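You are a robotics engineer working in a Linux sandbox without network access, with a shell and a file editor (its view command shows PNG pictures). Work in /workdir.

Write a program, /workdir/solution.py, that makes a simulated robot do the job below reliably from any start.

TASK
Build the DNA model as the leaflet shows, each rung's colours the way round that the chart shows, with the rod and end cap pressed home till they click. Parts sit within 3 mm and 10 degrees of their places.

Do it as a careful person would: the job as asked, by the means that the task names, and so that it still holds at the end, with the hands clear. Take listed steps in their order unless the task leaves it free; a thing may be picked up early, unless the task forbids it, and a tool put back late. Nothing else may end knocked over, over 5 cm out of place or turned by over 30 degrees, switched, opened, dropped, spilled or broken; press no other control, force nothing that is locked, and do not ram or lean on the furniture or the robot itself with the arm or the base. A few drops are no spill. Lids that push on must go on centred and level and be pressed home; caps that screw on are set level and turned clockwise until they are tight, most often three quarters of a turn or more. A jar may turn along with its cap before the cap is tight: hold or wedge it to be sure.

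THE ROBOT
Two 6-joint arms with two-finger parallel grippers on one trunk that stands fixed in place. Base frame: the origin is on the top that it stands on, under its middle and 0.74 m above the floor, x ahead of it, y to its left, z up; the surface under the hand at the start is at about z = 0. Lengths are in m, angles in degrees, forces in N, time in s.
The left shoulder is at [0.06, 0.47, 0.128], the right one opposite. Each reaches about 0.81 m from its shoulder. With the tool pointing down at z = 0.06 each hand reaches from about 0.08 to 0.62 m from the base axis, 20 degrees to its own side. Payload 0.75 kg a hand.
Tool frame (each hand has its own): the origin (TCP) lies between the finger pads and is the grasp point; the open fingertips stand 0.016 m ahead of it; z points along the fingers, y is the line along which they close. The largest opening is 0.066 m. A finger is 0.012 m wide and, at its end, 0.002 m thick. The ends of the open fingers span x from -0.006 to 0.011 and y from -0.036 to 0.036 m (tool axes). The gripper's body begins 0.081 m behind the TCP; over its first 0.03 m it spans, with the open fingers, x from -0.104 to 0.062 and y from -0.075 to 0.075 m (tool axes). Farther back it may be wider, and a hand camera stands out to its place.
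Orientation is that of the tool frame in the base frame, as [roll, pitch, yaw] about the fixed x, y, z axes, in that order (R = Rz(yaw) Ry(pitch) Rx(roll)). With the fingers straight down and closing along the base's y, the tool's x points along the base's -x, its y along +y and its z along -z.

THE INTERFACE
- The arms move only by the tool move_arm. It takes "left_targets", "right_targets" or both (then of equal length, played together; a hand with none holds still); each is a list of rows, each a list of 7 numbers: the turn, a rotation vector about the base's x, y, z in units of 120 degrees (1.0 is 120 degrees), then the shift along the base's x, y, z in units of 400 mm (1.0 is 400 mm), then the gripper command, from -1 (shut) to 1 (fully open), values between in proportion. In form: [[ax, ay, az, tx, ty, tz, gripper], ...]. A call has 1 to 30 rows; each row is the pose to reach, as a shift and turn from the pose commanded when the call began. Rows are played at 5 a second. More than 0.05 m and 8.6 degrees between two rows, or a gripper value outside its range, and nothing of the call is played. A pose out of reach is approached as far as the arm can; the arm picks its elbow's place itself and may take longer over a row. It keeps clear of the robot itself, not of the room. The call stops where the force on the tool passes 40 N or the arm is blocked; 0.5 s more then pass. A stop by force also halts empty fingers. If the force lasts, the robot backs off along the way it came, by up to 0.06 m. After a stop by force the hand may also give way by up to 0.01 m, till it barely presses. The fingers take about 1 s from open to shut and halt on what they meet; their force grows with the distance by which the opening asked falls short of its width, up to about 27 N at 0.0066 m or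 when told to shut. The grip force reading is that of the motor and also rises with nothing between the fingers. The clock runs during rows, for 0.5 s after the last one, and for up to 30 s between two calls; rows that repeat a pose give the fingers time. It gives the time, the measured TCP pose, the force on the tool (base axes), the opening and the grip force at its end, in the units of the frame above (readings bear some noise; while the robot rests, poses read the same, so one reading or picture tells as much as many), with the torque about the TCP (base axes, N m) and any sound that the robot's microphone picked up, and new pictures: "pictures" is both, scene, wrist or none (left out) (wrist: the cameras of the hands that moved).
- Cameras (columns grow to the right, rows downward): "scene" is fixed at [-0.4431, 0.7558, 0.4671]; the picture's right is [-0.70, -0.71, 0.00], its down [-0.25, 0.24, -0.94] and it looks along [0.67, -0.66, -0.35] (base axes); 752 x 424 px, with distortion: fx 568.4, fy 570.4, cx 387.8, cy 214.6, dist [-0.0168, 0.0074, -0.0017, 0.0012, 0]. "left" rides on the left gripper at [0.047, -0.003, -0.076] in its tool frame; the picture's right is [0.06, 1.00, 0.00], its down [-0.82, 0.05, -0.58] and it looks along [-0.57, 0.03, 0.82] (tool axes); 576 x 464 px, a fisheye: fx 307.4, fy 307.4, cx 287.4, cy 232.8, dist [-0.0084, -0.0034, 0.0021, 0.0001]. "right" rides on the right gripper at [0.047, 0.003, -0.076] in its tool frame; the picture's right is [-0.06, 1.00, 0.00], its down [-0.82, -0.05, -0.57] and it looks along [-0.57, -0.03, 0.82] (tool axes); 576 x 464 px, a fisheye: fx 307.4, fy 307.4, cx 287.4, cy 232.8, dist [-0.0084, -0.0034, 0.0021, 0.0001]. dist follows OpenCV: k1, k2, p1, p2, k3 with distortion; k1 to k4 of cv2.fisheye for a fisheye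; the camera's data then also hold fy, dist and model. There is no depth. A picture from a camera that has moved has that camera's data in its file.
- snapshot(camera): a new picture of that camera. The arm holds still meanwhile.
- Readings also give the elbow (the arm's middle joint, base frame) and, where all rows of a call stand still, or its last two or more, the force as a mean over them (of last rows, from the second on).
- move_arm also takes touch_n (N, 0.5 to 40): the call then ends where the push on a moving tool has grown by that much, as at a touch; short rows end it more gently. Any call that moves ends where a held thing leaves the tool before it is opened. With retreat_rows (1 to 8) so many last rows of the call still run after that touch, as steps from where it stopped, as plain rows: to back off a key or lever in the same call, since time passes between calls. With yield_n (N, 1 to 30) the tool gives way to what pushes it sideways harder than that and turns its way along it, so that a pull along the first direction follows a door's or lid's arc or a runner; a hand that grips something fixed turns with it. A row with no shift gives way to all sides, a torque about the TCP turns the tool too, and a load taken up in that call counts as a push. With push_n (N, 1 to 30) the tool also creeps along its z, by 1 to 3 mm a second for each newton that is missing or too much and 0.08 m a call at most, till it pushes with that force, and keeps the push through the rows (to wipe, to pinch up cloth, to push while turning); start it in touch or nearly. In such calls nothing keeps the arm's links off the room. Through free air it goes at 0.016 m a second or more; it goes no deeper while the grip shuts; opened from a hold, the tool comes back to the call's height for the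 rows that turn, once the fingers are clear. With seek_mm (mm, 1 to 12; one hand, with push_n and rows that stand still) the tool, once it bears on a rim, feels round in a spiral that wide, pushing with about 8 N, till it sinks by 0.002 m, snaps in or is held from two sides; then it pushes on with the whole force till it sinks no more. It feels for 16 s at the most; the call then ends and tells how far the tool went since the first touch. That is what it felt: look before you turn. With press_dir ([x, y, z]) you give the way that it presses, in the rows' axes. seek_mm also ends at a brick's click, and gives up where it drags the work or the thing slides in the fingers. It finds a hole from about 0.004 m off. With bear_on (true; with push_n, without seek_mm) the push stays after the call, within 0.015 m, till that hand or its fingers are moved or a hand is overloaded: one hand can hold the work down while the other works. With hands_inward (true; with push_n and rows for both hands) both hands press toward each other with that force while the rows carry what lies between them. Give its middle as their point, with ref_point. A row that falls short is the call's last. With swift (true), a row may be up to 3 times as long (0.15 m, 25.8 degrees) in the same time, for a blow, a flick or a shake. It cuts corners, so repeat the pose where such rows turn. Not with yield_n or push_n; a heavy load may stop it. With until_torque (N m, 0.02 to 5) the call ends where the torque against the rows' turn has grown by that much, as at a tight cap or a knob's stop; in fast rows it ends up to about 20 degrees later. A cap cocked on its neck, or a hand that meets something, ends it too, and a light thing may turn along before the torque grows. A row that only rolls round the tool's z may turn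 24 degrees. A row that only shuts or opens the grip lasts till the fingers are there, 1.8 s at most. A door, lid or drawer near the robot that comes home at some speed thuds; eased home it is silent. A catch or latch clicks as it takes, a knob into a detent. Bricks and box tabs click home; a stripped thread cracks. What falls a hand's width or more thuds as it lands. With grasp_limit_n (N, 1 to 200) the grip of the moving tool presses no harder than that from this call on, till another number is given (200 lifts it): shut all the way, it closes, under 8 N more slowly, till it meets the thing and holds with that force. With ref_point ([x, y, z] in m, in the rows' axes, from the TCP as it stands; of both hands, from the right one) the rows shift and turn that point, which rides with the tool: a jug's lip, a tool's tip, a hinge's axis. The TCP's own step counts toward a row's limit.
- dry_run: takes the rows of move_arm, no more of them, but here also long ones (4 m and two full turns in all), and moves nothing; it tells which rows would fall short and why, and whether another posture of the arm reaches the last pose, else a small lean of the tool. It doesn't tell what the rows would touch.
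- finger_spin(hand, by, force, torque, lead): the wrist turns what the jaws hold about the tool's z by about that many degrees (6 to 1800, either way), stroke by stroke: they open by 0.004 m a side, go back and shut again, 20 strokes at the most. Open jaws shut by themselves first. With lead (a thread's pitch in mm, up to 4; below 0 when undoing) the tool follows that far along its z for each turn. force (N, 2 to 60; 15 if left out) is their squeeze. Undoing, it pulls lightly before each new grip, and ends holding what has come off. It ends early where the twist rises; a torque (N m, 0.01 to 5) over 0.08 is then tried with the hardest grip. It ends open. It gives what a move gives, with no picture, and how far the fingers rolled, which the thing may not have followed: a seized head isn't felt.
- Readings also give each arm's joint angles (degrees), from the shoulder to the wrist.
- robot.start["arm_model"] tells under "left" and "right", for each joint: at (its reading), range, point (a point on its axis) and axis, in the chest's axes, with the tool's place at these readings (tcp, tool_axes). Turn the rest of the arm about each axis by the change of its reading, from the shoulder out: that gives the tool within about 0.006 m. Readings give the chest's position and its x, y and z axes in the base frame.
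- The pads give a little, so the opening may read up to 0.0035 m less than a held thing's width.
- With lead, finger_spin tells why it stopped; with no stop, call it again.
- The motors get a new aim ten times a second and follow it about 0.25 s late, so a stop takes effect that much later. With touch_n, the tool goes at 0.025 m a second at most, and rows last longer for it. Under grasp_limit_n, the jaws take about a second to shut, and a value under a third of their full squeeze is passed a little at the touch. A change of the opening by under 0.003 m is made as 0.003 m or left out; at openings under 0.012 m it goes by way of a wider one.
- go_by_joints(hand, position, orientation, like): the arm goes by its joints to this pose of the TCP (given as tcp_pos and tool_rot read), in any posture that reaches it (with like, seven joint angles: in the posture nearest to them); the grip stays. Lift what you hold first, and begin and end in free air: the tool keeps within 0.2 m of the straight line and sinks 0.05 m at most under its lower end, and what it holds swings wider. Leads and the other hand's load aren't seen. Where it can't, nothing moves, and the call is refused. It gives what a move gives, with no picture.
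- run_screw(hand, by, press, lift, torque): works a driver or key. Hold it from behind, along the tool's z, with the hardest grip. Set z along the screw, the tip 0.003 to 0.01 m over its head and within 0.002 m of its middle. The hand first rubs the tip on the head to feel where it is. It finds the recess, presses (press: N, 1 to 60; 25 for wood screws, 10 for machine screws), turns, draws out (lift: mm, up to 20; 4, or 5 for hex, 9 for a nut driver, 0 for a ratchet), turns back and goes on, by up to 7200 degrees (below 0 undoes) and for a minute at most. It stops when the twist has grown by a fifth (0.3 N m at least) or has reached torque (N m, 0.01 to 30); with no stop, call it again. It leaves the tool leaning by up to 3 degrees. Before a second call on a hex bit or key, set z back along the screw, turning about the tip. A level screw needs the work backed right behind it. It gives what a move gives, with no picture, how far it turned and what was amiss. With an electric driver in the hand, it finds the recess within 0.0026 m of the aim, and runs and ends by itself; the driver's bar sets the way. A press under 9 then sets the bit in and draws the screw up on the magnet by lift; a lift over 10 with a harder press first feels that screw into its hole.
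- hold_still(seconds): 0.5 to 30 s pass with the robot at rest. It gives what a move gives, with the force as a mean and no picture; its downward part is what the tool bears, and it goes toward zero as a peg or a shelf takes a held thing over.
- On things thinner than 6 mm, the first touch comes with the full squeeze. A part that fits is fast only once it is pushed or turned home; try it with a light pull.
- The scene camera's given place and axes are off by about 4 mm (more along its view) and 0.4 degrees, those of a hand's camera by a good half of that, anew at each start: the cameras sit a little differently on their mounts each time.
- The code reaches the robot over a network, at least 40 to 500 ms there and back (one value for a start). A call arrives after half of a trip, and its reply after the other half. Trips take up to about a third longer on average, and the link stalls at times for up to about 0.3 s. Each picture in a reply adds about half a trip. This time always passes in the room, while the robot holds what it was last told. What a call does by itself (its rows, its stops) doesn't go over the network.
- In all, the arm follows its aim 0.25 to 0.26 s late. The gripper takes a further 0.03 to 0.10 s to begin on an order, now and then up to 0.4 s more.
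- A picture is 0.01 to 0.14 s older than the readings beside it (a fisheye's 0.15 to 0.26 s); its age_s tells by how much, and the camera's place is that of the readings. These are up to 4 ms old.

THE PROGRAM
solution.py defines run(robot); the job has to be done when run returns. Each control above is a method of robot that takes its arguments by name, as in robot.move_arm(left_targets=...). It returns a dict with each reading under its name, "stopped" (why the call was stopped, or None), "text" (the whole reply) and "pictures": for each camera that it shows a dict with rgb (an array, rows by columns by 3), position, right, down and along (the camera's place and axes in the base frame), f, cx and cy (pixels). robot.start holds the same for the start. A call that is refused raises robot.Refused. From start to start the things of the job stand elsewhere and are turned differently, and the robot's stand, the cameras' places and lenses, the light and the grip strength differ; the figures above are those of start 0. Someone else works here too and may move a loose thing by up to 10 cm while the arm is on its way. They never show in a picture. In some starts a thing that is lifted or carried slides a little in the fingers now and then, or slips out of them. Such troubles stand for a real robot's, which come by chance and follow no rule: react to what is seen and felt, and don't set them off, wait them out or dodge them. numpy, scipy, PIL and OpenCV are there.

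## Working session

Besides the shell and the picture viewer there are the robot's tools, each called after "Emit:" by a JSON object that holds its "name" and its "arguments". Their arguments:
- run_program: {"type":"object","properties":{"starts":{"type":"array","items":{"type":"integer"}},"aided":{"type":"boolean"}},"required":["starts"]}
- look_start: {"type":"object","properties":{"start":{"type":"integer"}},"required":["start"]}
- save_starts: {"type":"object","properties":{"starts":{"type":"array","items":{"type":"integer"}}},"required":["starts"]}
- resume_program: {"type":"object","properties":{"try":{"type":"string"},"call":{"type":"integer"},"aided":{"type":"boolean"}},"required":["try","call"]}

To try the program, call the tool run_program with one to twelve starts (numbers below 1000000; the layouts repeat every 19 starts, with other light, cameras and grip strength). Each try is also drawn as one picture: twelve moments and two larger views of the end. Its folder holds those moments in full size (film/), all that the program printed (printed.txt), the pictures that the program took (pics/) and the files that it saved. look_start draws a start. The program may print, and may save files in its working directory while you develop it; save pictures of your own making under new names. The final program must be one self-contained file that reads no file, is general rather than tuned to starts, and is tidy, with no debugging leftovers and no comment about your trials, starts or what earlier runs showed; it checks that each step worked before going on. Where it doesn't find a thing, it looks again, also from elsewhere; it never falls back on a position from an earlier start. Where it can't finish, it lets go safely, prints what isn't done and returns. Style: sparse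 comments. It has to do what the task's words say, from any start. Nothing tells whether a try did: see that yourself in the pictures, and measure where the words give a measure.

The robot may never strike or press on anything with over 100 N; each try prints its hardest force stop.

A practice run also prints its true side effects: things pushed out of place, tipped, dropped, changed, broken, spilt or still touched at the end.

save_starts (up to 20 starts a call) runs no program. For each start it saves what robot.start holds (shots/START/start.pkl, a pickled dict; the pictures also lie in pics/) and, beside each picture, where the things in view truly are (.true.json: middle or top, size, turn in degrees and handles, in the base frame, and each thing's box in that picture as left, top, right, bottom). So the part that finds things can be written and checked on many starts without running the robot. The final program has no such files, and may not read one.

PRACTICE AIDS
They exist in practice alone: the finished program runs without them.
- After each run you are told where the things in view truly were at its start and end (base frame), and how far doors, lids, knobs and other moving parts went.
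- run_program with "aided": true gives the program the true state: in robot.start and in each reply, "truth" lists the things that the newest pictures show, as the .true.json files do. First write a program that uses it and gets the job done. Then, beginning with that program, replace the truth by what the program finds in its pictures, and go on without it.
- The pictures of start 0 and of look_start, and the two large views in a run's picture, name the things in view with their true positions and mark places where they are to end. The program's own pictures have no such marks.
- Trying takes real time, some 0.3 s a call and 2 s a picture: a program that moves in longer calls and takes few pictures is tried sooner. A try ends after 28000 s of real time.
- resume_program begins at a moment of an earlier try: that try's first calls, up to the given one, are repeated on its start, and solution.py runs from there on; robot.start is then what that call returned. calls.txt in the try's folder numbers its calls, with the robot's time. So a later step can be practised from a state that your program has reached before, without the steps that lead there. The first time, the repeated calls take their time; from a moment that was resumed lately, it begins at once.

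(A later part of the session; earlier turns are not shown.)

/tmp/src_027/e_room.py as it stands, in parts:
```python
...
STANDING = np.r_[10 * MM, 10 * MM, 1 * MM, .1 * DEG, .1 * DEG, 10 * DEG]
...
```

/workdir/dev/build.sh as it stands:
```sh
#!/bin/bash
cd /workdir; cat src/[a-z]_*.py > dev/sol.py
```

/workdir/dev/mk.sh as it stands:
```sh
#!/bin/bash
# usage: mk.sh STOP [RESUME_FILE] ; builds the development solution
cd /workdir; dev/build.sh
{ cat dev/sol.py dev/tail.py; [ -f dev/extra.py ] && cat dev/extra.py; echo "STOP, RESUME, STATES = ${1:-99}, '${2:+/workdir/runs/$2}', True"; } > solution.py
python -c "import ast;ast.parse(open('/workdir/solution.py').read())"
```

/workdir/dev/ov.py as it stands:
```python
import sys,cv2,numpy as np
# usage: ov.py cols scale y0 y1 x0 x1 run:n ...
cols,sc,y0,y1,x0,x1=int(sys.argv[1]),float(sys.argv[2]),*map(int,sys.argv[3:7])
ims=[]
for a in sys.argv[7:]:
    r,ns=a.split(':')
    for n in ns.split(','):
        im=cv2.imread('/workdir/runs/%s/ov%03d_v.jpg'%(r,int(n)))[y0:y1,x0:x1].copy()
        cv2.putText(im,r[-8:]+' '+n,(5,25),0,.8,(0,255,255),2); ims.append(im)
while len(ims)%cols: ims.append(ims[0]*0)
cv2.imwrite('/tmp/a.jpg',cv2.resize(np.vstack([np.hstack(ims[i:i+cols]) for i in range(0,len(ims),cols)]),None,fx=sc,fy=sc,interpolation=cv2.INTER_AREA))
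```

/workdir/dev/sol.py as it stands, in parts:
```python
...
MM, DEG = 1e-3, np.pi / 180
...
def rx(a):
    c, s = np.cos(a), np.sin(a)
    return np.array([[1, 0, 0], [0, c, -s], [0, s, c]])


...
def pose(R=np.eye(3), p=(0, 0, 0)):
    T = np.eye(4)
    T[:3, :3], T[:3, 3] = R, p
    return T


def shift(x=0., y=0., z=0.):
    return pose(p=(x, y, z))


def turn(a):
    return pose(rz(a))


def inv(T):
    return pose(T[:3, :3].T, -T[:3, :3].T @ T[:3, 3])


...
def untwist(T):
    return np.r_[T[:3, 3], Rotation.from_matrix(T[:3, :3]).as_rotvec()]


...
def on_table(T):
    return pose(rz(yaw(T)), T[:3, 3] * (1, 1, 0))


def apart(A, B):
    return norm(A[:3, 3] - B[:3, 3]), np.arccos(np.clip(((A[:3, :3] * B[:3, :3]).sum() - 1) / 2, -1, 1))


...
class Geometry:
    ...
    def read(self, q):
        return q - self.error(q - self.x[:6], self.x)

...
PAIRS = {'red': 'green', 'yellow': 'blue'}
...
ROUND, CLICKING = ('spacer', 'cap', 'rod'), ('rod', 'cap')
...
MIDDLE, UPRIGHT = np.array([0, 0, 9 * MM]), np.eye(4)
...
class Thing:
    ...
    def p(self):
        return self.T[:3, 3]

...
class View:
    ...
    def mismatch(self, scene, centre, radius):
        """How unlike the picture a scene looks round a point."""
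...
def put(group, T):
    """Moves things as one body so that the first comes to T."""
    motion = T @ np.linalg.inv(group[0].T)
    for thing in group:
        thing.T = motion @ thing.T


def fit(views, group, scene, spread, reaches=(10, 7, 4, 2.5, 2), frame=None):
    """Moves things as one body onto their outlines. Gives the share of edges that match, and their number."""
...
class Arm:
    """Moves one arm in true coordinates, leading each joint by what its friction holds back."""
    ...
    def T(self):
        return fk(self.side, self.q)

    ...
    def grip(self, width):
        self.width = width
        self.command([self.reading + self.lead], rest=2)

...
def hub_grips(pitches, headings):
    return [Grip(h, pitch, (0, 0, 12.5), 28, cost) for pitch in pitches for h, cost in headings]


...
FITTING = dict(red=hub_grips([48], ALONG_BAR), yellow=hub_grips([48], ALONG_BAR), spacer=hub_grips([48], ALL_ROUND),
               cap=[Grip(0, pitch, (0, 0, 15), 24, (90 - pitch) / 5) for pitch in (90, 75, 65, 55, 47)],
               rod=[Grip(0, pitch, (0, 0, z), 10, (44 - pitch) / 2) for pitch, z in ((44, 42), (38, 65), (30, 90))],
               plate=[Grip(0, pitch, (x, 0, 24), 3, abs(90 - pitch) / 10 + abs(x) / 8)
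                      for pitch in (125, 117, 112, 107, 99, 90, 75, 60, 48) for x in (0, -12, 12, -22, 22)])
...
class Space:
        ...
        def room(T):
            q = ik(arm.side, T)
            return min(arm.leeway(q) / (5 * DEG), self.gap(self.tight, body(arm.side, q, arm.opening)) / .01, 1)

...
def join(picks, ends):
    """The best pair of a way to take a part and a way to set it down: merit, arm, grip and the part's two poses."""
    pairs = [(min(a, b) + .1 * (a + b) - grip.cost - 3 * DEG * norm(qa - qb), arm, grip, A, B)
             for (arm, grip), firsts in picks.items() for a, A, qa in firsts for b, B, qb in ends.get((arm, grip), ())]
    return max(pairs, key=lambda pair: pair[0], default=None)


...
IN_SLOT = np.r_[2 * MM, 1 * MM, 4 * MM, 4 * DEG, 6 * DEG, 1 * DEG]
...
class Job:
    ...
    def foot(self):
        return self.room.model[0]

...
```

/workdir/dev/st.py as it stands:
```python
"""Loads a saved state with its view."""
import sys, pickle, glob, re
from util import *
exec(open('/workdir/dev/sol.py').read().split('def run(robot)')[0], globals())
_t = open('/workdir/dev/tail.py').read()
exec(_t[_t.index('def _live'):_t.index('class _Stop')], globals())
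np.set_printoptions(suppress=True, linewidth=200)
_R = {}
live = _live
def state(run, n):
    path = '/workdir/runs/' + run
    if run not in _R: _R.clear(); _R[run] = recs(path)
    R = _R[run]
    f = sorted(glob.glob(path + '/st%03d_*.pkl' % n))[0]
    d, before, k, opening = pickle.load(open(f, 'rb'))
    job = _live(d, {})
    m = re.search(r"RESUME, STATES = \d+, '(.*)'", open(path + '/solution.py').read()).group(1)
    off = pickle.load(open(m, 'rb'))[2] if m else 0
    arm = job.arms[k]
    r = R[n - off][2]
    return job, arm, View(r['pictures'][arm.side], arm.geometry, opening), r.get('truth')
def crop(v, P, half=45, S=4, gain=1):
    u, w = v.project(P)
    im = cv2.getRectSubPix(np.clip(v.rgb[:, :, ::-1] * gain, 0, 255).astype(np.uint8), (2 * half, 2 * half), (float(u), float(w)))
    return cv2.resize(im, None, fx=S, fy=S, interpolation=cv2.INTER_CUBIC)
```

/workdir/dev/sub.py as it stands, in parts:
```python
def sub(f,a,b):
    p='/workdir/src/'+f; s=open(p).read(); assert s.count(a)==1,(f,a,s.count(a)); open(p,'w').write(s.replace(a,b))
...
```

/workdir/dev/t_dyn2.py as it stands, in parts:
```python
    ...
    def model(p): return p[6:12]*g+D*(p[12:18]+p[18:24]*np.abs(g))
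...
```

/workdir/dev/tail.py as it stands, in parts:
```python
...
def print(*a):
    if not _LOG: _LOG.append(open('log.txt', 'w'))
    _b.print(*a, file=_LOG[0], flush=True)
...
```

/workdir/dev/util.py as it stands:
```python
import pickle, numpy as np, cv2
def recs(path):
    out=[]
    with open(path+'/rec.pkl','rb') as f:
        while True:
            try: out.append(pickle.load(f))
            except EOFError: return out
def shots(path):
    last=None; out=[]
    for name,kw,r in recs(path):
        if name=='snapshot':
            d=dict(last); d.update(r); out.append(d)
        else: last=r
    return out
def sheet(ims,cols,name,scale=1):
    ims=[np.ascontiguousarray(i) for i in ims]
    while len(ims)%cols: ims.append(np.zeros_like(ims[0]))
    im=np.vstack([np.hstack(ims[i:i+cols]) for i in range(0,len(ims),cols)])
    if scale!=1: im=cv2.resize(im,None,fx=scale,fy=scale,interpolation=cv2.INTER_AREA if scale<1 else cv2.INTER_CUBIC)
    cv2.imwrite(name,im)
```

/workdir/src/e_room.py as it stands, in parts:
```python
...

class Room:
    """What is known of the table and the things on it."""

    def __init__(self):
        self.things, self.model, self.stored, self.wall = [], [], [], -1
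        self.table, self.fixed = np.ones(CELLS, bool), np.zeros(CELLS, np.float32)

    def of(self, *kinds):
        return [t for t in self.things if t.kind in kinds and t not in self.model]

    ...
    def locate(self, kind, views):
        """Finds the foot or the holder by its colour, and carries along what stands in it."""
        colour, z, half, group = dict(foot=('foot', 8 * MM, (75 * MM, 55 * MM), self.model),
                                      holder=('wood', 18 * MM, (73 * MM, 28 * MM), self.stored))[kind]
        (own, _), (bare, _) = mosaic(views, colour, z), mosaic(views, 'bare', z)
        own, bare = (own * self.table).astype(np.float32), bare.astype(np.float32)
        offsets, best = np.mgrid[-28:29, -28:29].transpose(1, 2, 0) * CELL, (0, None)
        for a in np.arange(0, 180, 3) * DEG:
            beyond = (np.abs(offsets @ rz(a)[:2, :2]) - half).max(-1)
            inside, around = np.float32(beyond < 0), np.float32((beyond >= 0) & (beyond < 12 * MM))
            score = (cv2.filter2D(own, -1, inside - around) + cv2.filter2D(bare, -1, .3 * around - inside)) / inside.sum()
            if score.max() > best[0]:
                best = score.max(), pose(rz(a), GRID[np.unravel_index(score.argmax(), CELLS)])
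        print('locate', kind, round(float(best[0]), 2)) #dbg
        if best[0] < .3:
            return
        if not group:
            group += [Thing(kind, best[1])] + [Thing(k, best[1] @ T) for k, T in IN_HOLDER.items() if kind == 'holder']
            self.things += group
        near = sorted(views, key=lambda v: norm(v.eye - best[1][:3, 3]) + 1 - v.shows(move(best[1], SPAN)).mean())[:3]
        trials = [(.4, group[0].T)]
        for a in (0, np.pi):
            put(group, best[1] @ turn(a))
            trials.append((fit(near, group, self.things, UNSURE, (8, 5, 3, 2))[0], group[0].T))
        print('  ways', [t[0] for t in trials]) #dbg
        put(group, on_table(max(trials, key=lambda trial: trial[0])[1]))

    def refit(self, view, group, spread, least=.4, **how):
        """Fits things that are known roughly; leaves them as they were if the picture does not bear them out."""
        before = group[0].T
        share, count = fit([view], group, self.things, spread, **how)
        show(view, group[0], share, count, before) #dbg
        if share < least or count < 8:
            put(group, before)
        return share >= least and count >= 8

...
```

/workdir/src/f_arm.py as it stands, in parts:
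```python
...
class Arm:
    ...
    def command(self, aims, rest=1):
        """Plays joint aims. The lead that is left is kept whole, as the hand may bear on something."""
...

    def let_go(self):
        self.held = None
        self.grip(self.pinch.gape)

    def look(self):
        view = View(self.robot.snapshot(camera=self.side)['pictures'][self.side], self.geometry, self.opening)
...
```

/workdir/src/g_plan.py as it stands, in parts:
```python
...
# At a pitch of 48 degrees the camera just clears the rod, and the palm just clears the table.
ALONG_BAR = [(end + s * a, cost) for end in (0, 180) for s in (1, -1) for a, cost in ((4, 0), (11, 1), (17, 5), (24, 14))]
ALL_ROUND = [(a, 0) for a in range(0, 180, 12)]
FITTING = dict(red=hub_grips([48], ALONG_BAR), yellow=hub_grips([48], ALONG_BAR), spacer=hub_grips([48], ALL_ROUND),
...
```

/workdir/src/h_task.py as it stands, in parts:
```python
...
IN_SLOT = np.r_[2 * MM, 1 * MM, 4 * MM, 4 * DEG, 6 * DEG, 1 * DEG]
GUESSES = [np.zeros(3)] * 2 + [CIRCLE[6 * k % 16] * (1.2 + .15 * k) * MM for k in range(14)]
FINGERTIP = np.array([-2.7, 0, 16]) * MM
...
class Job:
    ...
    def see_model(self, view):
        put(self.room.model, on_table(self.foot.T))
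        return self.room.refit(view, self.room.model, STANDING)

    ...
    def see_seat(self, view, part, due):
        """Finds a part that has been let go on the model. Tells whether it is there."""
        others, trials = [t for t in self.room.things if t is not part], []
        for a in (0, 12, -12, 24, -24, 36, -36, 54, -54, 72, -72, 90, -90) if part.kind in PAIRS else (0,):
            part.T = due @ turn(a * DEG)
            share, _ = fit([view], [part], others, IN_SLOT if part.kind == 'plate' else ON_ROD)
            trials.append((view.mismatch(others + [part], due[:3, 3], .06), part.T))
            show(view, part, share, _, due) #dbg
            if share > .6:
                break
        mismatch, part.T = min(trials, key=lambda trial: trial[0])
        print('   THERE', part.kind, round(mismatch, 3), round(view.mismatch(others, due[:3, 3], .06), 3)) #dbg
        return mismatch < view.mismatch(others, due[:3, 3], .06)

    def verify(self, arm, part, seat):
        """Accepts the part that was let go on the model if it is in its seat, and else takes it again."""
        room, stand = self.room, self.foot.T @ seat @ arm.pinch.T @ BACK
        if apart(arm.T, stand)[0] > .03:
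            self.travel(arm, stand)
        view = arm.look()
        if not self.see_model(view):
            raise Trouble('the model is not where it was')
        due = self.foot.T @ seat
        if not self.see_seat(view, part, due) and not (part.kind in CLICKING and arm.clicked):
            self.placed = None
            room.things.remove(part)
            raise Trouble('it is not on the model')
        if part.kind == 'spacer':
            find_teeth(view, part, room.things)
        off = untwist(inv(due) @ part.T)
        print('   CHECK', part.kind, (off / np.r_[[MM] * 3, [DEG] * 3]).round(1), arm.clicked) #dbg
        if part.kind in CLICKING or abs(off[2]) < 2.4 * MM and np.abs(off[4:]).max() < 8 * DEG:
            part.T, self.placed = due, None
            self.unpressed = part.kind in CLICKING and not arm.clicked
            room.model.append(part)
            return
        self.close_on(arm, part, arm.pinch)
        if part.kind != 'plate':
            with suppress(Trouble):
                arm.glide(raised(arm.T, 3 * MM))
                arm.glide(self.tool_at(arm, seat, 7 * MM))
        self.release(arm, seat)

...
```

View /tmp/a.jpg

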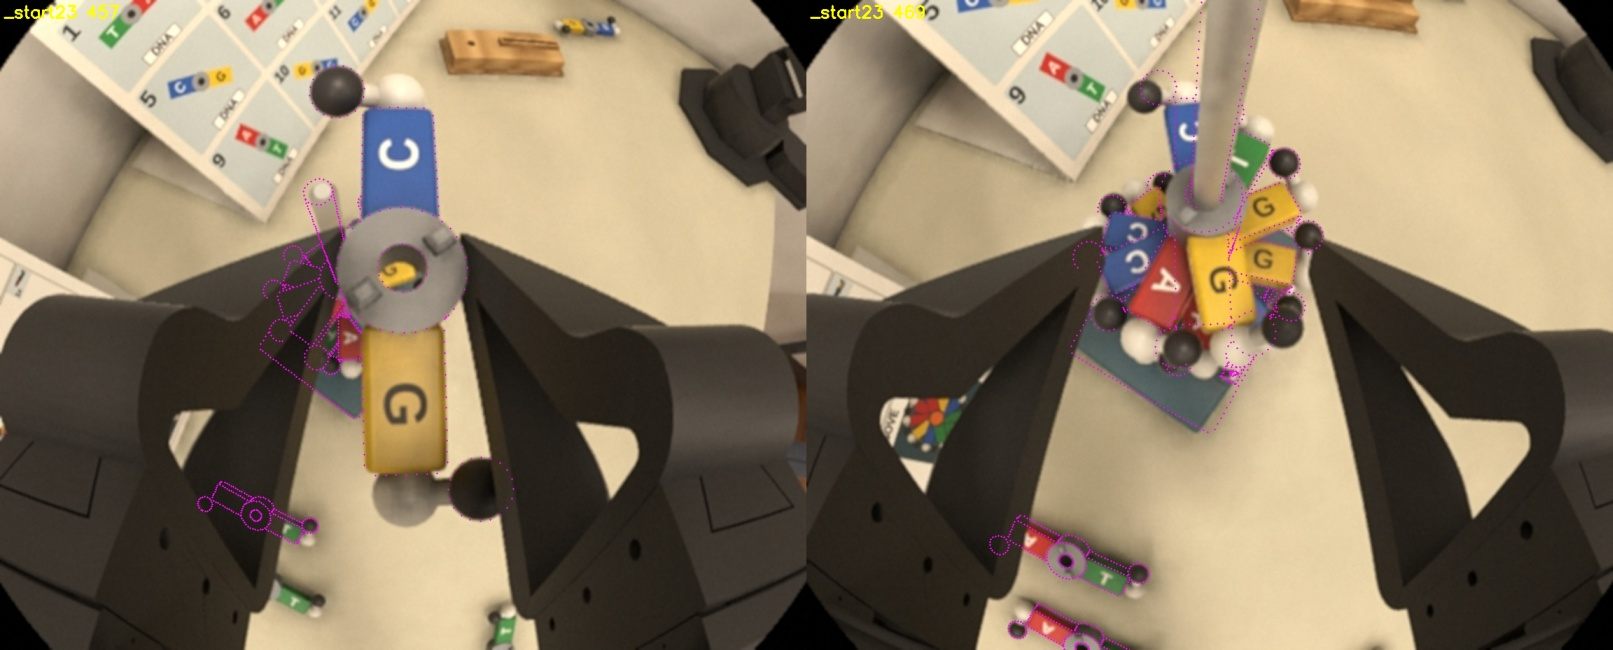

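```bash
cd /workdir/runs; cat > ../dev/t_twist.py <<'E'
import re,glob,sys,collections
want=[0,216,72,288,324,180,216,72,108,144,0,36]
rows=[]
for r in sorted(sum([glob.glob('/workdir/runs/'+a+'*') for a in sys.argv[1:]],[])):
    try: L=open(r+'/log.txt').read().split('\n')
    except: continue
    prev=[];mv=None;sink=None;hold=None;chk=None;foot=None
    for l in L:
        m=re.match(r'  move (red|yellow) (\w+) \((-?\d+), 48.*True',l)
        if m: mv=(m[2],(int(m[3])+90)%180-90)
        if 'SINK' in l: sink=l.split('[')[1].strip(']')
        if 'HOLD' in l: hold=l.split('[')[1].strip(']')
        if 'CHECK' in l: chk=l.split('[')[1].split(']')[0].split()[-1]
        if l.startswith('TRUE'):
            it=re.findall(r'(\w+):z(\d+),a(\d+),t(\d+),d(\d+)',l)
            cur=[(int(a)-w+180)%360-180 for a,w in zip([a for n,z,a,t,d in it if n in('red','yel')],want)]
            if len(cur)==len(prev)+1 and mv:
                rows.append((r[-11:],len(cur),mv,cur[-1],cur[-1]-(prev[-1] if prev else 0),sink,hold,chk))
            prev=cur
by=collections.defaultdict(list)
for r in rows: by[r[2][1]].append(r[4])
for h in sorted(by): print(h,len(by[h]),sorted(collections.Counter(by[h]).items()))
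for r in rows:
    if abs(r[4])>=3: print(*r)
E
python ../dev/t_twist.py 025 026 027 032 033
```

```text
-17 19 [(-4, 1), (-3, 2), (-2, 3), (-1, 4), (0, 6), (1, 3)]
-11 62 [(-4, 1), (-3, 3), (-2, 3), (-1, 12), (0, 23), (1, 13), (2, 5), (4, 1), (8, 1)]
-4 84 [(-4, 1), (-3, 2), (-2, 5), (-1, 6), (0, 41), (1, 16), (2, 5), (3, 5), (4, 1), (6, 1), (9, 1)]
4 61 [(-4, 3), (-3, 1), (-2, 3), (-1, 14), (0, 26), (1, 9), (2, 4), (4, 1)]
11 32 [(-5, 1), (-2, 1), (-1, 7), (0, 13), (1, 6), (2, 4)]
17 10 [(-1, 5), (0, 4), (1, 1)]
026_start21 12 ('left', 11) -3 -5  1.4 -1.3  1.8  0.7 -0.5  0.7 -0.3  0.2 -0.5 -2.
026_start25 10 ('left', -4) -1 -3  0.  -0.3  2.8  0.3 -0.7  0.7 -0.3  0.5 -0.1 -1.2
026_start26 2 ('left', -4) -4 -4 0.2 0.1 2.2  0.2 -0.2 -0.4 -0.1  0.6 -0.  -3.
026_start26 3 ('left', -4) -1 3 -0.9 -0.4  1.5 -0.3 -0.2  1.6 -0.3  1.1  0.2 -0.3
026_start30 10 ('right', 4) -5 -4  1.3 -0.   2.   2.8 -0.7  0.5 -0.1  0.6 -0.3 -0.7
026_start30 11 ('right', -4) -2 3 0.7 0.1 3.   0.3 -0.7  0.4 -0.3  0.3 -0.1 0.2
027_start22 8 ('left', -4) 2 3 -0.   0.2  1.6  0.8 -0.3  1.5 -0.2  0.4 -0.1 2.1
027_start27 5 ('right', -17) -5 -3 0.8 0.4 2.9 -1.  -0.3 -0.7  0.1  0.2 -0.3 -2.6
027_start27 10 ('right', -11) -5 -3 0.6 0.6 1.9 -0.8 -0.3 -1.3  0.3  0.  -0.3 -2.7
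027_start28 6 ('left', -17) -2 -4  0.1 -0.   2.2 -0.1  0.1  0.9  0.1  0.5  0.1 -1.5
027_start28 7 ('right', -4) 2 4  1.9 -1.   2.9 -0.9 -1.  -0.5 -0.6 -0.1  0.  1.7
027_start29 12 ('right', 4) 2 4 -0.3  1.   1.7  0.7 -0.1 -0.3 -0.2  1.3 -0.3 2.5
027_start33 1 ('left', -4) -3 -3 0.4 0.3 1.7 -0.  -0.3 -0.3 -2.8  0.3  2.2 -2.5
027_start33 2 ('right', -4) 0 3 0.3 0.7 1.5 -0.8  0.3  0.8 -0.3  0.1  0.1 -0.1
027_start37 1 ('left', -17) -3 -3  0.5 -0.1  2.7  1.2 -0.2  0.4 -0.2  0.1  0.5 -2.7
027_start37 2 ('right', -4) 0 3 -0.1  0.3  1.5  0.4  0.4 -0.   0.2 -0.2  0.1 0.5
033_start17 2 ('right', -11) -4 -4 1.5 0.8 3.3 -0.2 -0.3  1.  -0.1  0.1 -0.2 -3.7
033_start17 3 ('right', -11) 0 4 0.5 0.4 2.6  0.6 -0.2 -0.5 -0.4  0.5  0.3 0.9
033_start23 7 ('left', -4) 9 9 2.1 0.8 4.8  1.5  0.2  0.8 -0.4  1.3 -1.1 -0.2
033_start23 8 ('left', 4) 5 -4 0.6 0.1 1.6  1.4  0.2  1.9 -0.4 -0.1 -0.7 -1.
033_start23 11 ('right', -11) 4 -3 -0.9  0.1  1.9  0.4  0.3 -0.9 -0.3 -0.2 -0.2 -1.5
033_start23 12 ('left', -11) 12 8 1.4 0.6 5.2 -0.9  0.4  3.2 -0.9  1.5 -0.6 2.4
033_start36 2 ('right', -11) -3 -3  1.3 -0.1  2.6  0.1 -0.4  1.2 -0.1  0.5 -0.2 -3.2
033_start36 7 ('right', 4) -5 -4 0.9 1.2 3.7 -0.4 -0.4 -1.   2.8  0.1 -3.  -1.5
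/033_start4 7 ('left', -4) 9 6 1.6 0.6 4.6 -0.7  0.   0.9 -0.4  0.7 -0.6 2.8
/033_start4 8 ('left', 4) 6 -3 1.  0.6 3.5  1.4  0.1  1.7 -0.4  0.4 -0.4 -0.8
```

```bash
cd /workdir/runs; grep "fit plate\|TRUE\|THERE\|fit foot" 033_start23/log.txt | head -24 | cut -c1-150; ls 033_start23/ov* | head -12; sed -n 215,327p ../src/c_vision.py
```

```text
TRUE foot [0.421, 0.037] -100 | 
   61 fit foot share 0.83 166 [-0.8 -2.  -0.2 -0.   0.  -0.2]
   61 fit plate share 0.96 22 [-0.8  0.1  1.8 -0.   1.1  0. ]
   71 fit foot share 0.78 202 [-1.3  0.5 -0.8 -0.   0.   0.2]
   71 fit plate share 0.70 40 [ 2.7 -1.3  1.2  3.9 19.  -0.3]
   THERE plate 0.178 0.188
TRUE foot [0.421, 0.037] -100 | nam:z11,a180,t8,d48
   107 fit foot share 0.72 217 [-1.6 -1.9 -0.8 -0.  -0.   0. ]
   107 fit plate share 0.73 66 [ 2.  -2.8 -0.3  1.2 11.2 -0.1]
   THERE plate 0.17 0.179
TRUE foot [0.421, 0.038] -100 | nam:z11,a180,t8,d48
   142 fit foot share 0.69 245 [-1.8 -1.  -0.7 -0.   0.  -0.1]
   142 fit plate share 0.78 68 [ 2.  -2.1 -0.6  3.3 12.5  0.3]
   THERE plate 0.161 0.168
TRUE foot [0.421, 0.037] -100 | nam:z11,a180,t8,d48
   174 fit foot share 0.74 224 [-1.9 -1.6 -0.7 -0.  -0.   0.2]
   174 fit plate share 0.86 78 [ 1.  -2.2 -0.2  2.4  0.3 -0. ]
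   THERE plate 0.156 0.166
TRUE foot [0.421, 0.037] -100 | nam:z11,a180,t8,d48
   184 fit foot share 0.90 63 [ 1.7  0.7 -0.3  0.  -0.  -0.1]
   200 fit foot share 0.69 103 [-0.1 -0.1 -0.7 -0.1 -0.  -0.1]
   THERE rod 0.229 0.239
TRUE foot [0.421, 0.037] -100 | nam:z11,a180,t8,d48 cen:z12,a105,t0,d0
   238 fit foot share 0.60 135 [-0.2  0.9  0.7  0.   0.   0.3]
033_start23/ov052_v.jpg
033_start23/ov061_v.jpg
033_start23/ov071_v.jpg
033_start23/ov107_v.jpg
033_start23/ov142_v.jpg
033_start23/ov174_v.jpg
033_start23/ov176_v.jpg
033_start23/ov184_v.jpg
033_start23/ov200_v.jpg
033_start23/ov205_v.jpg
033_start23/ov207_v.jpg
033_start23/ov215_v.jpg
        uv = self.pixel(Q)
        g = ((self.pixel(Q + 1e-6 * np.eye(3)[:, None]) - uv) * n).sum(-1).T / 1e-6
        return ((uv - found) * n).sum(1), np.c_[g, np.cross(Q, g)]


def carry_over(T):
    """Turns a small motion in a thing's frame into one in the frame that T is given in."""
    R = T[:3, :3]
    return np.block([[R, np.cross(T[:3, 3], R.T).T], [np.zeros((3, 3)), R]])


def put(group, T):
    """Moves things as one body so that the first comes to T."""
    motion = T @ np.linalg.inv(group[0].T)
    for thing in group:
        thing.T = motion @ thing.T


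def fit(views, group, scene, spread, reaches=(10, 7, 4, 2.5, 2), frame=None):
    """Moves things as one body onto their outlines. Gives the share of edges that match, and their number."""
    lead, scene = group[0], [t for t in scene if t not in group] + group
    start = frame = lead.T if frame is None else frame
    within = inv(frame) @ lead.T
    prior = np.diag((spread * np.r_[[1] * 5, .001 if lead.kind in ROUND else 1]) ** -2)
    for reach in reaches:
        links = [(v, t, *v.edges(t, scene, reach)) for v in views for t in group if t.kind != 'rod' or t is lead]
        for _ in range(4):
            H, b, matched = prior.copy(), prior @ untwist(inv(start) @ frame), 0
            for view, thing, P, n, found, weight, _ in links:
                r, J = view.misfit(thing.T, P, n, found)
                J = J @ carry_over(inv(view.T) @ frame)
                weight = weight / (1 + (r / (.2 * reach + .3)) ** 2)
                H, b = H + J.T @ (J * weight[:, None]), b + J.T @ (weight * r)
                matched += int((np.abs(r) < 1.2).sum())
            frame = frame @ twist(-np.linalg.solve(H, b))
            put(group, frame @ within)
    return matched / max(sum(link[-1] for link in links), 1), matched


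def match_face(view, T, scene, marks):
    """How well marks on the upper face of a spacer at T match the picture, for each of the turns in HALF_TURN."""
    P = np.dstack([*np.mgrid[-13:13.1:.4, -13:13.1:.4], np.full((66, 66), 16)]) * MM
    ring, P = np.abs(norm(P[..., :2]) - 9.7 * MM) < 3.1 * MM, move(T, P)
    rays = unit(P - view.eye).reshape(-1, 3)
    ring &= cast(scene, view.eye, rays)[0].reshape(ring.shape) > norm(P - view.eye)

    def detail(image):
        soft = [cv2.GaussianBlur(image * ring, (0, 0), s) / (cv2.GaussianBlur(ring * 1., (0, 0), s) + 1e-9) for s in (1, 6)]
        return unit((soft[0] - soft[1])[ring])

    seen = detail(np.log(view.sample(view.rgb, view.project(P)).mean(2) + 5.))
    model, scores = Thing('spacer', T), []
    model.shape = model.shape[1:] + marks
    for a in HALF_TURN:
        model.T = T @ turn(a + TEETH_TURN)
        scores.append(seen @ detail(cast([model], view.eye, rays)[1][:, 1].reshape(ring.shape)))
    return np.array(scores)


def find_teeth(view, spacer, scene):
    """Turns the spacer to where its two teeth show. Tells whether they show clearly."""
    scores = match_face(view, spacer.T, [t for t in scene if t is not spacer], TEETH)
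    k = scores.argmax()
    clear = scores[k] > np.roll(scores, -k)[12:-11].max() + .12
    print('   teeth', round(HALF_TURN[k] / DEG), round(scores[k], 2), round(np.roll(scores, -k)[12:-11].max(), 2)) #dbg
    if clear:
        spacer.T = spacer.T @ turn(HALF_TURN[k])
    return clear


def settle(views, part, scene):
    """Finds how a fallen part rests, by comparing each way with the pictures. Tells whether it was seen."""
    others, rung = [t for t in scene if t is not part], part.kind in PAIRS
    rests = [UPRIGHT, OVERTURNED] + [turn(a * DEG) @ LYING for a in range(0, 360, 15) if not rung]
    trials = [Thing(part.kind, on_table(part.T @ shift(*MIDDLE)) @ rest) for rest in rests]
    costs, shares, grooved = np.array([-.004 * trial.T[:3, 2] @ part.laid for trial in trials]), np.zeros(len(rests)), 0
    for view in views:
        for k, trial in enumerate(trials):
            shares[k] += fit([view], [trial], others, ANY_WAY if rung else UNSURE, (14, 9, 5, 3, 2), shift(*trial.middle))[0]
            costs[k] += view.mismatch(others + [trial], part.middle, .06 if rung else .025)
        if part.kind == 'spacer':
            groove, teeth = (match_face(view, trials[0].T, others, marks).max() for marks in (GROOVE, TEETH))
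            grooved += groove - teeth
    k = int(grooved > 0) if grooved and costs.argmin() < 2 else costs.argmin()
    best = trials[k]
    print('   settle', part.kind, k, round(tilt(best.T) / DEG), best.middle.round(4), round(shares[k] / max(len(views), 1), 2), round(grooved, 2), ((costs - costs.min()) * 1000).round().astype(int)) #dbg
    fit(views, [best], others, ANY_WAY if rung else UNSURE, (14, 9, 5, 3, 2), shift(*best.middle))
    flat = pose(rz(yaw(best.T) if rung else yaw(part.T)), best.middle * (1, 1, 0)) @ rests[k]
    print('      joint', best.middle.round(4), round(tilt(best.T) / DEG)) #dbg
    part.T = best.T if k == 0 and (tilt(best.T) > 5 * DEG or best.p[2] > 5 * MM) else flat
    return shares[k] > .35 * len(views)


def find_top(view, top, scene):
    """How far the rod's upper end is from a point, by contrast of any kind along its outline; None if unseen."""
    Z, a = np.array([0, 0, 1]), np.arctan2(*(view.eye - top)[1::-1])
    ring, drop = CIRCLE @ rz(a).T, np.linspace(4, 44, 12)[:, None] * MM * Z
    flanks = [rz(a + s * np.arccos(5 * MM / norm((view.eye - top)[:2])))[:, 0] * 5 * MM - drop for s in (1, -1)]
    P = top + np.vstack([2.95 * MM * ring, 5 * MM * ring[4:13] - 2.2 * MM * Z, *flanks])
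    ways = np.vstack([np.cross(ring, Z), np.cross(ring[4:13], Z), [Z] * 24])
    weight = view.shows(P) * (cast(scene, view.eye, unit(P - view.eye))[0] > norm(P - view.eye))
    weight = weight * np.repeat((1, 1.5, .7), (16, 9, 24))
    t = unit(view.project(P + 1e-4 * ways) - view.project(P))
    offsets = np.mgrid[-7:7.1:.25, -7:7.1:.25, :1].reshape(3, -1).T * MM
    uv, soft = view.project(P + offsets[:, None]), cv2.GaussianBlur(view.rgb, (0, 0), .6)
    across, along = (norm(view.sample(soft, uv + d) - view.sample(soft, uv - d)) for d in (t[:, ::-1] * (1, -1), t))
    edge = np.maximum(across - along, 0)
    score = edge / (edge + .07 * norm(view.table)) @ weight / max(weight.sum(), 25)
    score = cv2.GaussianBlur(score.reshape(57, 57), (0, 0), 1).ravel()
    best = offsets[score.argmax()]
    rival = score[norm(offsets - best) > 2 * MM].max()
    print('   top', (best / MM)[:2], round(score.max(), 2), round(rival, 2), (weight > 0).sum()) #dbg
    return best if score.max() > max(.25, 1.25 * rival) else None
```

```bash
cd /workdir/runs; python ../dev/ov.py 2 1.3 150 600 280 880 033_start23:71,107,142,174; grep -h "CHECK plate" 02[5-7]*/log.txt 03*/log.txt | cut -c15-80
```

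```text
 [ 0.   0.2 -0.7  0.2 -0.7  0.5] False
 [ 0.4  0.1 -1.7 -2.4  0.5 -0.5] False
 [-0.   0.1 -0.4 -0.9  0.5  0.2] False
 [ 0.3 -0.1 -1.1  0.8 -0.6 -0.2] False
 [ 0.9  0.8 -1.   0.9 -0.6 -0.2] False
 [ 0.1  0.2 -0.3 -2.5 -0.9 -0.1] False
 [ 0.9 -0.3 -0.5  0.4  0.2  0.1] False
 [ 1.2  0.9 -0.1  0.5  0.3  0.1] False
 [ 0.2  0.  -0.2 -0.3  0.8  0.1] False
 [ 0.1  0.2 -1.5  0.1  0.6  0.6] False
 [ 0.2 -0.  -0.7 -6.1  0.1 -0. ] False
 [ 1.1 -0.   0.5  5.5  0.2  0.2] False
 [-0.6  1.2 -0.7  1.5  1.9  0.2] False
 [-0.1  0.3 -0.2 -3.1 -0.3 -0.2] False
 [-0.3 -0.1 -0.6  0.4 -0.8 -0.1] False
 [-0.4  0.2 -0.7  0.6 -0.3 -0. ] False
 [ 0.1  0.6 -0.7  0.3  0.1  0.2] False
 [ 0.4  0.9  0.7  1.1 -1.4  0.1] False
 [ 0.4  0.1 -1.1  0.8  0.6  0.2] False
 [ 2.7 -1.3  1.2  3.9 19.  -0.3] False
 [ 2.  -2.8 -0.3  1.2 11.2 -0.1] False
 [ 2.  -2.1 -0.6  3.3 12.5  0.3] False
 [ 1.  -2.2 -0.2  2.4  0.3 -0. ] False
 [ 0.1  0.  -0.8  0.2  0.3  0.4] False
 [ 1.6  0.7  0.6  0.6 -0.  -0.3] False
```

View /tmp/a.jpg

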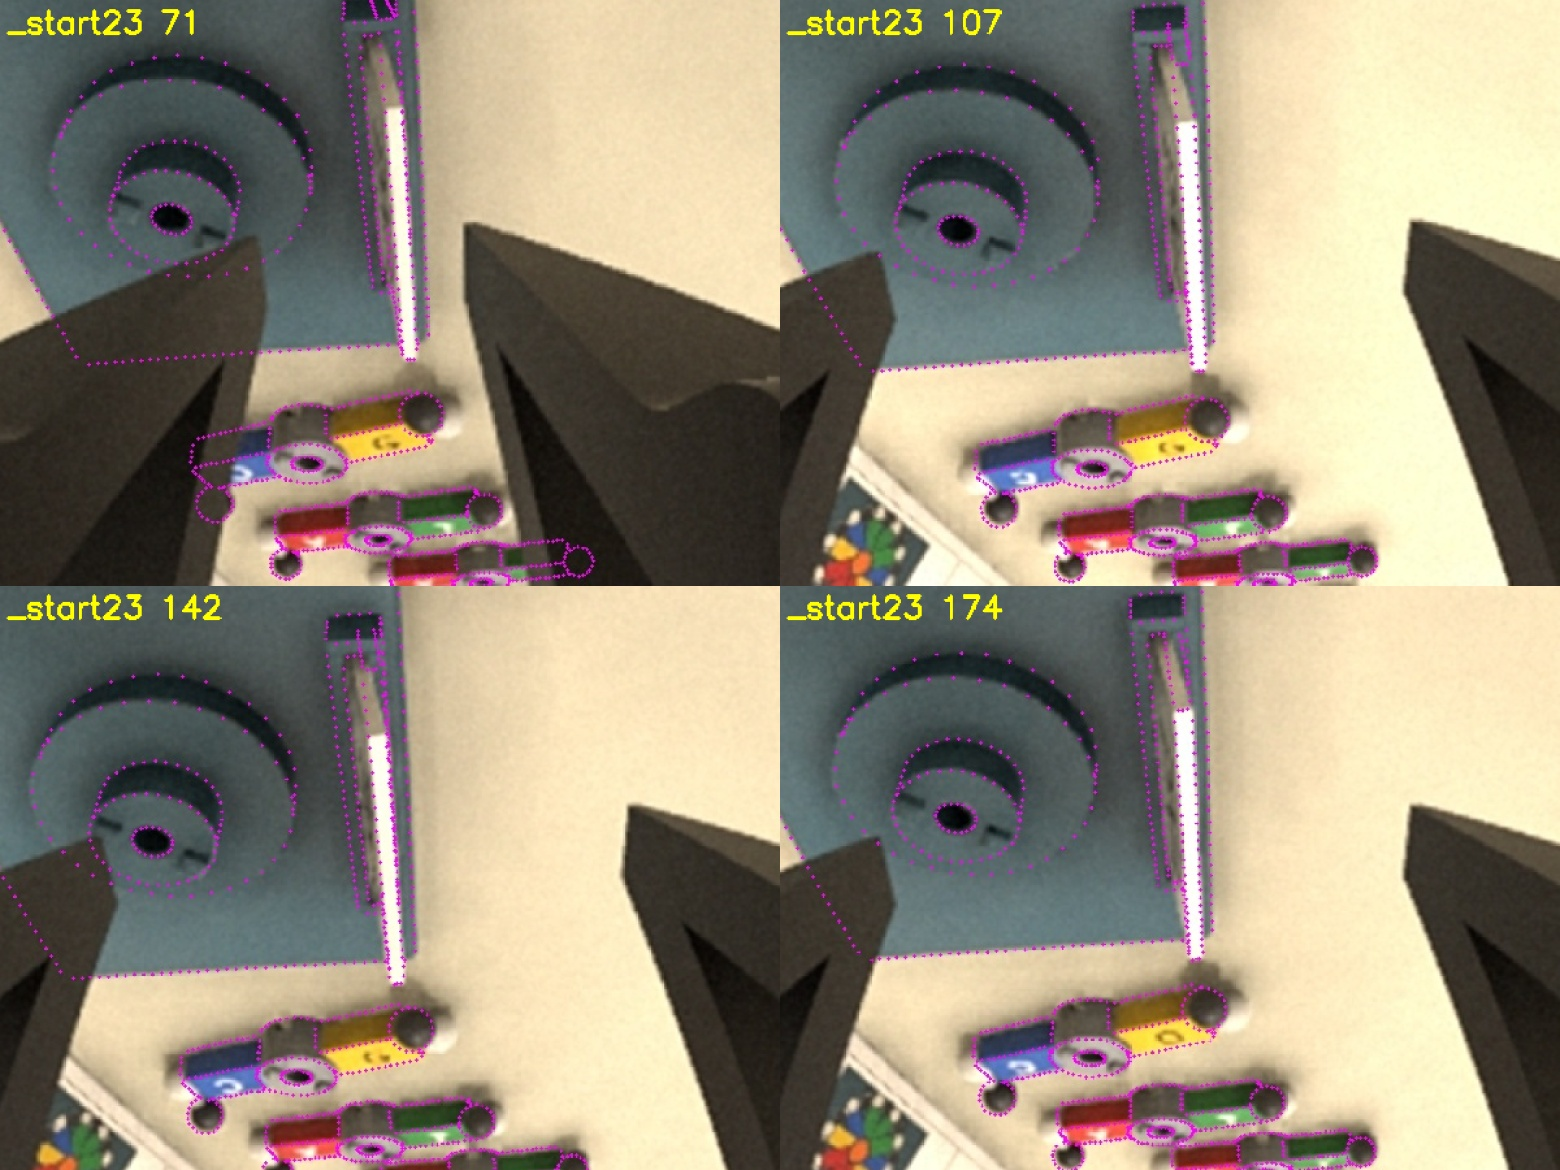

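```bash
cd /workdir; cp -r src bak/src_033; cd dev; cat > q.py <<'E'
from st import *
import glob,os
for run in sorted(glob.glob('/workdir/runs/02[67]*')+glob.glob('/workdir/runs/033*')):
    run=os.path.basename(run)
    L=open('/workdir/runs/'+run+'/log.txt').read().split('\n')
    ns=[int(L[i-2].split()[0]) for i,l in enumerate(L) if 'CHECK plate' in l]
    tr=[re.findall(r'nam:z\d+,a\d+,(t\d+,d\d+)',l) for l in L if l.startswith('TRUE')]
    tr=[t for t in tr if t][:1]
    for n in ns:
        job,arm,view,truth=state(run,n)
        _,part,seat=job.placed
        due=job.foot.T@seat; others=[t for t in job.room.things if t is not part]; out=[]
        for a in (0,7,-7):
            part.T=due@shift(z=4*MM)@pose(rx(a*DEG))@shift(z=-4*MM)
            sh,c=fit([view],[part],others,IN_SLOT)
            off=untwist(inv(due)@part.T)/np.r_[[MM]*3,[DEG]*3]
            out.append('%.2f %d %.3f %s'%(sh,c,view.mismatch(others+[part],due[:3,3],.06),off[2:5].round(1)))
        print(run[4:],n,tr,' | '.join(out))
E
python q.py; cd ../runs; grep -h "fit foot" 02[67]*/log.txt 033*/log.txt | awk '{print int($5*20)/20}' | sort | uniq -c
```

```text
start20 71 [['t0,d45']] 0.99 66 0.167 [-0.7  0.2 -0.7] | 0.97 59 0.167 [-0.8  0.8 -0.7] | 0.99 66 0.167 [-0.7 -0.1 -0.8]
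start21 71 [['t3,d45']] 0.97 69 0.160 [-1.7 -2.4  0.5] | 0.59 47 0.165 [3.  2.2 0.7] | 0.97 69 0.160 [-1.4 -2.8  0.4]
start24 71 [['t0,d46']] 1.00 40 0.243 [-0.4 -0.9  0.5] | 1.00 37 0.243 [-0.3  0.9  0.3] | 1.00 48 0.243 [-0.4 -0.9  0.4]
start25 72 [['t0,d47']] 1.00 65 0.149 [-1.1  0.8 -0.6] | 0.94 60 0.149 [-0.7  1.2 -2.3] | 1.00 61 0.147 [-1.1 -0.1 -0.7]
start26 72 [['t0,d45']] 0.97 77 0.152 [-1.   0.9 -0.6] | 0.35 26 0.162 [-0.5  2.3 -3.1] | 0.97 77 0.151 [-1.   0.7 -0.6]
start30 71 [['t3,d45']] 0.97 74 0.152 [-0.3 -2.5 -0.9] | 0.70 57 0.156 [  4.5   5.6 -15.2] | 0.97 74 0.151 [-0.2 -2.9 -0.9]
start31 71 [['t0,d46']] 1.00 85 0.168 [-0.5  0.4  0.2] | 1.00 75 0.168 [-0.5  0.8  0.2] | 0.34 32 0.178 [  8.6  -8.  -24.3]
start32 71 [['t0,d47']] 0.94 84 0.156 [-0.1  0.5  0.3] | 0.94 83 0.156 [-0.1  0.8  0.3] | 0.94 85 0.156 [-0.1  0.3  0.3]
start19 73 [['t0,d47']] 1.00 43 0.233 [-0.2 -0.3  0.8] | 1.00 44 0.232 [-0.2  1.6  0.9] | 1.00 53 0.233 [-0.3 -0.6  0.8]
start22 71 [['t0,d46']] 0.99 70 0.152 [-1.5  0.1  0.6] | 0.99 71 0.151 [-1.6  0.5  0.6] | 0.99 69 0.151 [-1.5 -0.4  0.5]
start27 71 [['t7,d45']] 0.64 50 0.198 [-0.7 -6.   0.1] | 0.27 21 0.218 [-0.9  3.4 -5.4] | 0.64 49 0.197 [-0.8 -6.5  0.2]
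start28 84 [['t6,d45']] 0.80 65 0.242 [0.5 5.5 0.2] | 0.86 60 0.242 [-0.1  6.2 -0.5] | 0.59 30 0.257 [-0.3 -1.9  3.3]
start29 71 [['t0,d46']] 0.99 82 0.171 [-0.7  1.5  1.9] | 0.98 61 0.171 [-0.7  1.4  0.5] | 0.99 82 0.170 [-0.7  1.3  1.8]
start33 75 [['t4,d45']] 0.97 67 0.207 [-0.2 -3.1 -0.3] | 0.42 17 0.219 [-2.7  3.7  3.6] | 0.96 68 0.206 [-0.1 -3.6 -0.7]
start34 72 [['t0,d46']] 1.00 53 0.188 [-0.6  0.4 -0.8] | 1.00 58 0.188 [-0.5  2.3 -1. ] | 1.00 56 0.187 [ 0.2 -0.1 -3.3]
start35 72 [['t0,d46']] 1.00 49 0.211 [-0.7  0.6 -0.3] | 1.00 58 0.213 [-0.4  2.7 -0.8] | 1.00 48 0.211 [-0.6  0.  -0.6]
start36 201 [['t0,d47']] 0.98 51 0.194 [-0.7  0.3  0.1] | 0.98 58 0.194 [-0.9  1.2  0.2] | 0.98 60 0.194 [-0.7 -0.   0.1]
start37 75 [['t0,d47']] 1.00 81 0.244 [ 0.7  1.1 -1.4] | 0.49 37 0.262 [-1.   7.3  1.6] | 0.96 43 0.242 [-0.3 -1.1  0.1]
start17 74 [['t0,d46']] 1.00 61 0.190 [-1.1  0.8  0.6] | 1.00 61 0.190 [-1.2  1.1  0.7] | 0.25 23 0.197 [  1.6  -4.5 -18.8]
start23 71 [['t8,d48']] 0.70 40 0.178 [ 1.2  3.9 19. ] | 0.97 74 0.172 [-0.6  6.9  0.4] | 0.53 40 0.179 [-1.2  1.5  4.5]
start23 107 [['t8,d48']] 0.73 66 0.170 [-0.3  1.2 11.2] | 0.99 75 0.165 [0.1 7.1 0.4] | 0.52 43 0.172 [  3.6  -0.1 -16.8]
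start23 142 [['t8,d48']] 0.78 68 0.161 [-0.6  3.3 12.5] | 0.94 68 0.156 [-0.2  6.8  0.5] | 0.79 48 0.159 [-0.6  2.6  1.5]
start23 174 [['t8,d48']] 0.86 78 0.156 [-0.2  2.4  0.3] | 0.97 73 0.153 [-0.2  7.1  0.3] | 0.54 38 0.159 [-0.1 -0.9 -4.4]
start36 73 [['t0,d46']] 1.00 77 0.192 [-0.8  0.2  0.3] | 0.99 67 0.192 [-0.9  0.7  0.3] | 1.00 75 0.192 [-0.7  0.1  0.2]
start4 71 [['t0,d45']] 0.94 81 0.174 [ 0.6  0.6 -0. ] | 0.89 81 0.175 [ 1.5  1.4 -4.4] | 0.95 81 0.174 [ 0.6  0.4 -0. ]
      1 0.35
      3 0.4
      4 0.45
      4 0.5
     17 0.55
     20 0.6
     46 0.65
     76 0.7
     96 0.75
     58 0.8
     32 0.85
     39 0.9
     22 0.95
      4 1
```

```bash
cd /workdir/dev; cat > q.py <<'E'
from sub import *
sub('e_room.py','''class Room:
''','''def keep_turn(group, before):
    """Takes back a small turn on the spot of a model with rungs, as that comes from their play and not from the foot."""
    far, turned = apart(before, group[0].T)
    if any(t.kind in PAIRS for t in group[1:]) and far < 8 * MM and turned < 12 * DEG:
        put(group, pose(before[:3, :3], group[0].p))


class Room:
''')
sub('e_room.py','''        put(group, on_table(max(trials, key=lambda trial: trial[0])[1]))
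''','''        put(group, on_table(max(trials, key=lambda trial: trial[0])[1]))
        keep_turn(group, trials[0][1])
''')
sub('e_room.py','''        if share < least or count < 8:
            put(group, before)
''','''        keep_turn(group, before)
        if share < least or count < 8:
            put(group, before)
''')
sub('h_task.py','self.room.model, STANDING)','self.room.model, STANDING, .3)')
sub('h_task.py','''GUESSES =''','''# How else a part may have come to sit on the model.
AMISS = dict.fromkeys(PAIRS, [turn(s * a * DEG) for a in (12, 24, 36, 54, 72, 90) for s in (1, -1)]) | dict(
    plate=[shift(z=4 * MM) @ pose(rx(a * DEG)) @ shift(z=-4 * MM) for a in (7, -7)])
GUESSES =''')
sub('h_task.py','''        for a in (0, 12, -12, 24, -24, 36, -36, 54, -54, 72, -72, 90, -90) if part.kind in PAIRS else (0,):
            part.T = due @ turn(a * DEG)
''','''        for way in [UPRIGHT] + AMISS.get(part.kind, []):
            part.T = due @ way
''')
sub('h_task.py','''            if share > .6:
                break
        mismatch''','''            if share > .6 and part.kind in PAIRS:
                break
        mismatch''')
sub('h_task.py','''        if part.kind in CLICKING or abs(off[2]) < 2.4 * MM and np.abs(off[4:]).max() < 8 * DEG:
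''','''        down = abs(off[2]) < 2.4 * MM and np.abs(off[4:]).max() < 15 * DEG
        if part.kind in CLICKING or down and abs(off[4]) < 8 * DEG and abs(off[5]) < (5 if part.kind in PAIRS else 8) * DEG:
''')
sub('h_task.py','''        if part.kind != 'plate':
            with''','''        if part.kind != 'plate' and not down:
            with''')
sub('f_arm.py','''    def let_go(self):
        self.held = None
''','''    def let_go(self):
        """Stops pushing first, so that the hand stays where it is as the fingers open."""
        self.held = None
        self.command([self.reading])
''')
sub('g_plan.py','''ALONG_BAR = [(end + s * a, cost) for end in (0, 180) for s in (1, -1) for a, cost in ((4, 0), (11, 1), (17, 5), (24, 14))]
''','''# Turned the negative way from the bar, a finger opens close over a bead.
ALONG_BAR = [(end + a, cost) for end in (0, 180)
             for a, cost in ((4, 0), (11, 1), (-4, 2), (-11, 3), (17, 5), (-17, 6), (24, 14), (-24, 14))]
''')
E
python q.py; cd ..; grep -n "^STEP" runs/033_start23/log.txt | sed -n 9,12p; dev/mk.sh 11 033_start23/ck09.pkl
```

```text
355:STEP 8 red after call 374 t 738
388:STEP 9 yellow after call 399 t 789
484:STEP 10 red after call 523 t 1018
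516:STEP 11 red after call 547 t 1067
```

Emit:
{"name": "resume_program", "arguments": {"try": "033_start23", "call": 399, "aided": true}}

```text
start 23: the program ran to its end; ended at 932 s after 77 calls; force stops 0; side effects: none; picture: runs/034_start23/film.png
truly, at the start (base frame, m): model foot middle [0.421, 0.037, 0.017], turned -100.0 degrees; black spacer middle [0.203, 0.395, 0.01], turned -20.0 degrees; red and green rung middle [0.288, -0.196, 0.012], turned -85.0 degrees; red and green rung middle [0.388, 0.305, 0.012], turned -4.0 degrees; yellow and blue rung middle [0.421, 0.495, 0.012], turned -170.0 degrees; yellow and blue rung middle [0.432, 0.169, 0.012], turned -173.0 degrees; yellow and blue rung middle [0.323, -0.468, 0.012], turned 38.0 degrees; red and green rung middle [0.395, 0.39, 0.012], turned -159.0 degrees; yellow and blue rung middle [0.436, -0.116, 0.012], turned 179.0 degrees; red and green rung middle [0.147, 0.286, 0.012], turned 111.0 degrees; red and green rung middle [0.424, 0.24, 0.012], turned 0.0 degrees; yellow and blue rung middle [0.221, 0.016, 0.012], turned -118.0 degrees; yellow and blue rung middle [0.464, -0.206, 0.012], turned -4.0 degrees; red and green rung middle [0.2, -0.327, 0.012], turned -77.0 degrees; name plate middle [0.387, -0.342, 0.043], turned 34.0 degrees; centre rod middle [0.447, -0.301, 0.13], turned -56.0 degrees
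truly, at the end (base frame, m): model foot middle [0.421, 0.037, 0.017], turned -100.0 degrees; black spacer middle [0.421, 0.037, 0.04], turned -135.0 degrees; red and green rung middle [0.422, 0.037, 0.057], turned -100.0 degrees; red and green rung middle [0.388, 0.305, 0.012], turned -4.0 degrees; yellow and blue rung middle [0.421, 0.495, 0.012], turned -170.0 degrees; yellow and blue rung middle [0.421, 0.037, 0.105], turned -172.0 degrees; yellow and blue rung middle [0.323, -0.468, 0.012], turned 38.0 degrees; red and green rung middle [0.421, 0.037, 0.073], turned 116.0 degrees; yellow and blue rung middle [0.421, 0.037, 0.121], turned -134.0 degrees; red and green rung middle [0.147, 0.286, 0.012], turned 111.0 degrees; red and green rung middle [0.421, 0.037, 0.169], turned -28.0 degrees; yellow and blue rung middle [0.422, 0.037, 0.089], turned -28.0 degrees; yellow and blue rung middle [0.422, 0.037, 0.153], turned 117.0 degrees; red and green rung middle [0.421, 0.037, 0.137], turned 81.0 degrees; name plate middle [0.375, 0.046, 0.028], turned 80.0 degrees; centre rod middle [0.421, 0.037, 0.134], turned 5.0 degrees
11 steps;
```

```bash
cd /workdir; grep "move\|CHECK\|SINK\|HOLD\|fit foot" runs/034_start23/log.txt | cut -c1-150; cat > dev/extra.py <<'E'

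_once = []
_old = hub_grips([48], [(176, -10)])
FITTING['yellow'] = _old + FITTING['yellow']
_let_go = Arm.let_go
def _lg(self):
    if not _once and self.held and self.held.p[2] > .1:
        _once.append(1); self.held = None; self.grip(self.pinch.gape)
    else: _let_go(self)
Arm.let_go = _lg
E
dev/mk.sh 11 033_start23/ck09.pkl
```

```text
  move yellow right (184, 90, (0, 0, 12.5)) [ 0.465 -0.21   0.   ] [ 0.276 -0.128  0.   ] False
  move yellow left (176, 48, (0, 0, 12.5)) [ 0.276 -0.127  0.   ] [0.423 0.034 0.14 ] True
   HOLD yellow True [ 3.4  0.2 -0.2 -0.4  1.  -0.7]
   SINK yellow [-0.1  1.1  9.2]
   HOLD yellow True [ 3.4  0.2 -0.2 -0.7  1.2 -0.9]
   SINK yellow [-0.4  0.9  1. ]
   SINK yellow [1.4 0.3 4.6]
   450 fit foot share 0.57 188 [-0.4  0.3  0.6 -0.   0.   0.2]
   CHECK yellow [ 0.6  0.7  0.1 -0.1  0.   4.1] False
  move red left (4, 48, (0, 0, 12.5)) [0.426 0.237 0.   ] [0.423 0.034 0.159] True
   HOLD red True [ 0.6  0.3  2.5 -0.6  0.1 -0.4]
   SINK red [0.1 1.5 1.7]
   SINK red [0.3 0.6 1.7]
   476 fit foot share 0.74 288 [ 0.   0.1 -0.5  0.1  0.   0.2]
   CHECK red [-1.1 -0.5  0.9  0.6 -0.2 -0.3] False
```

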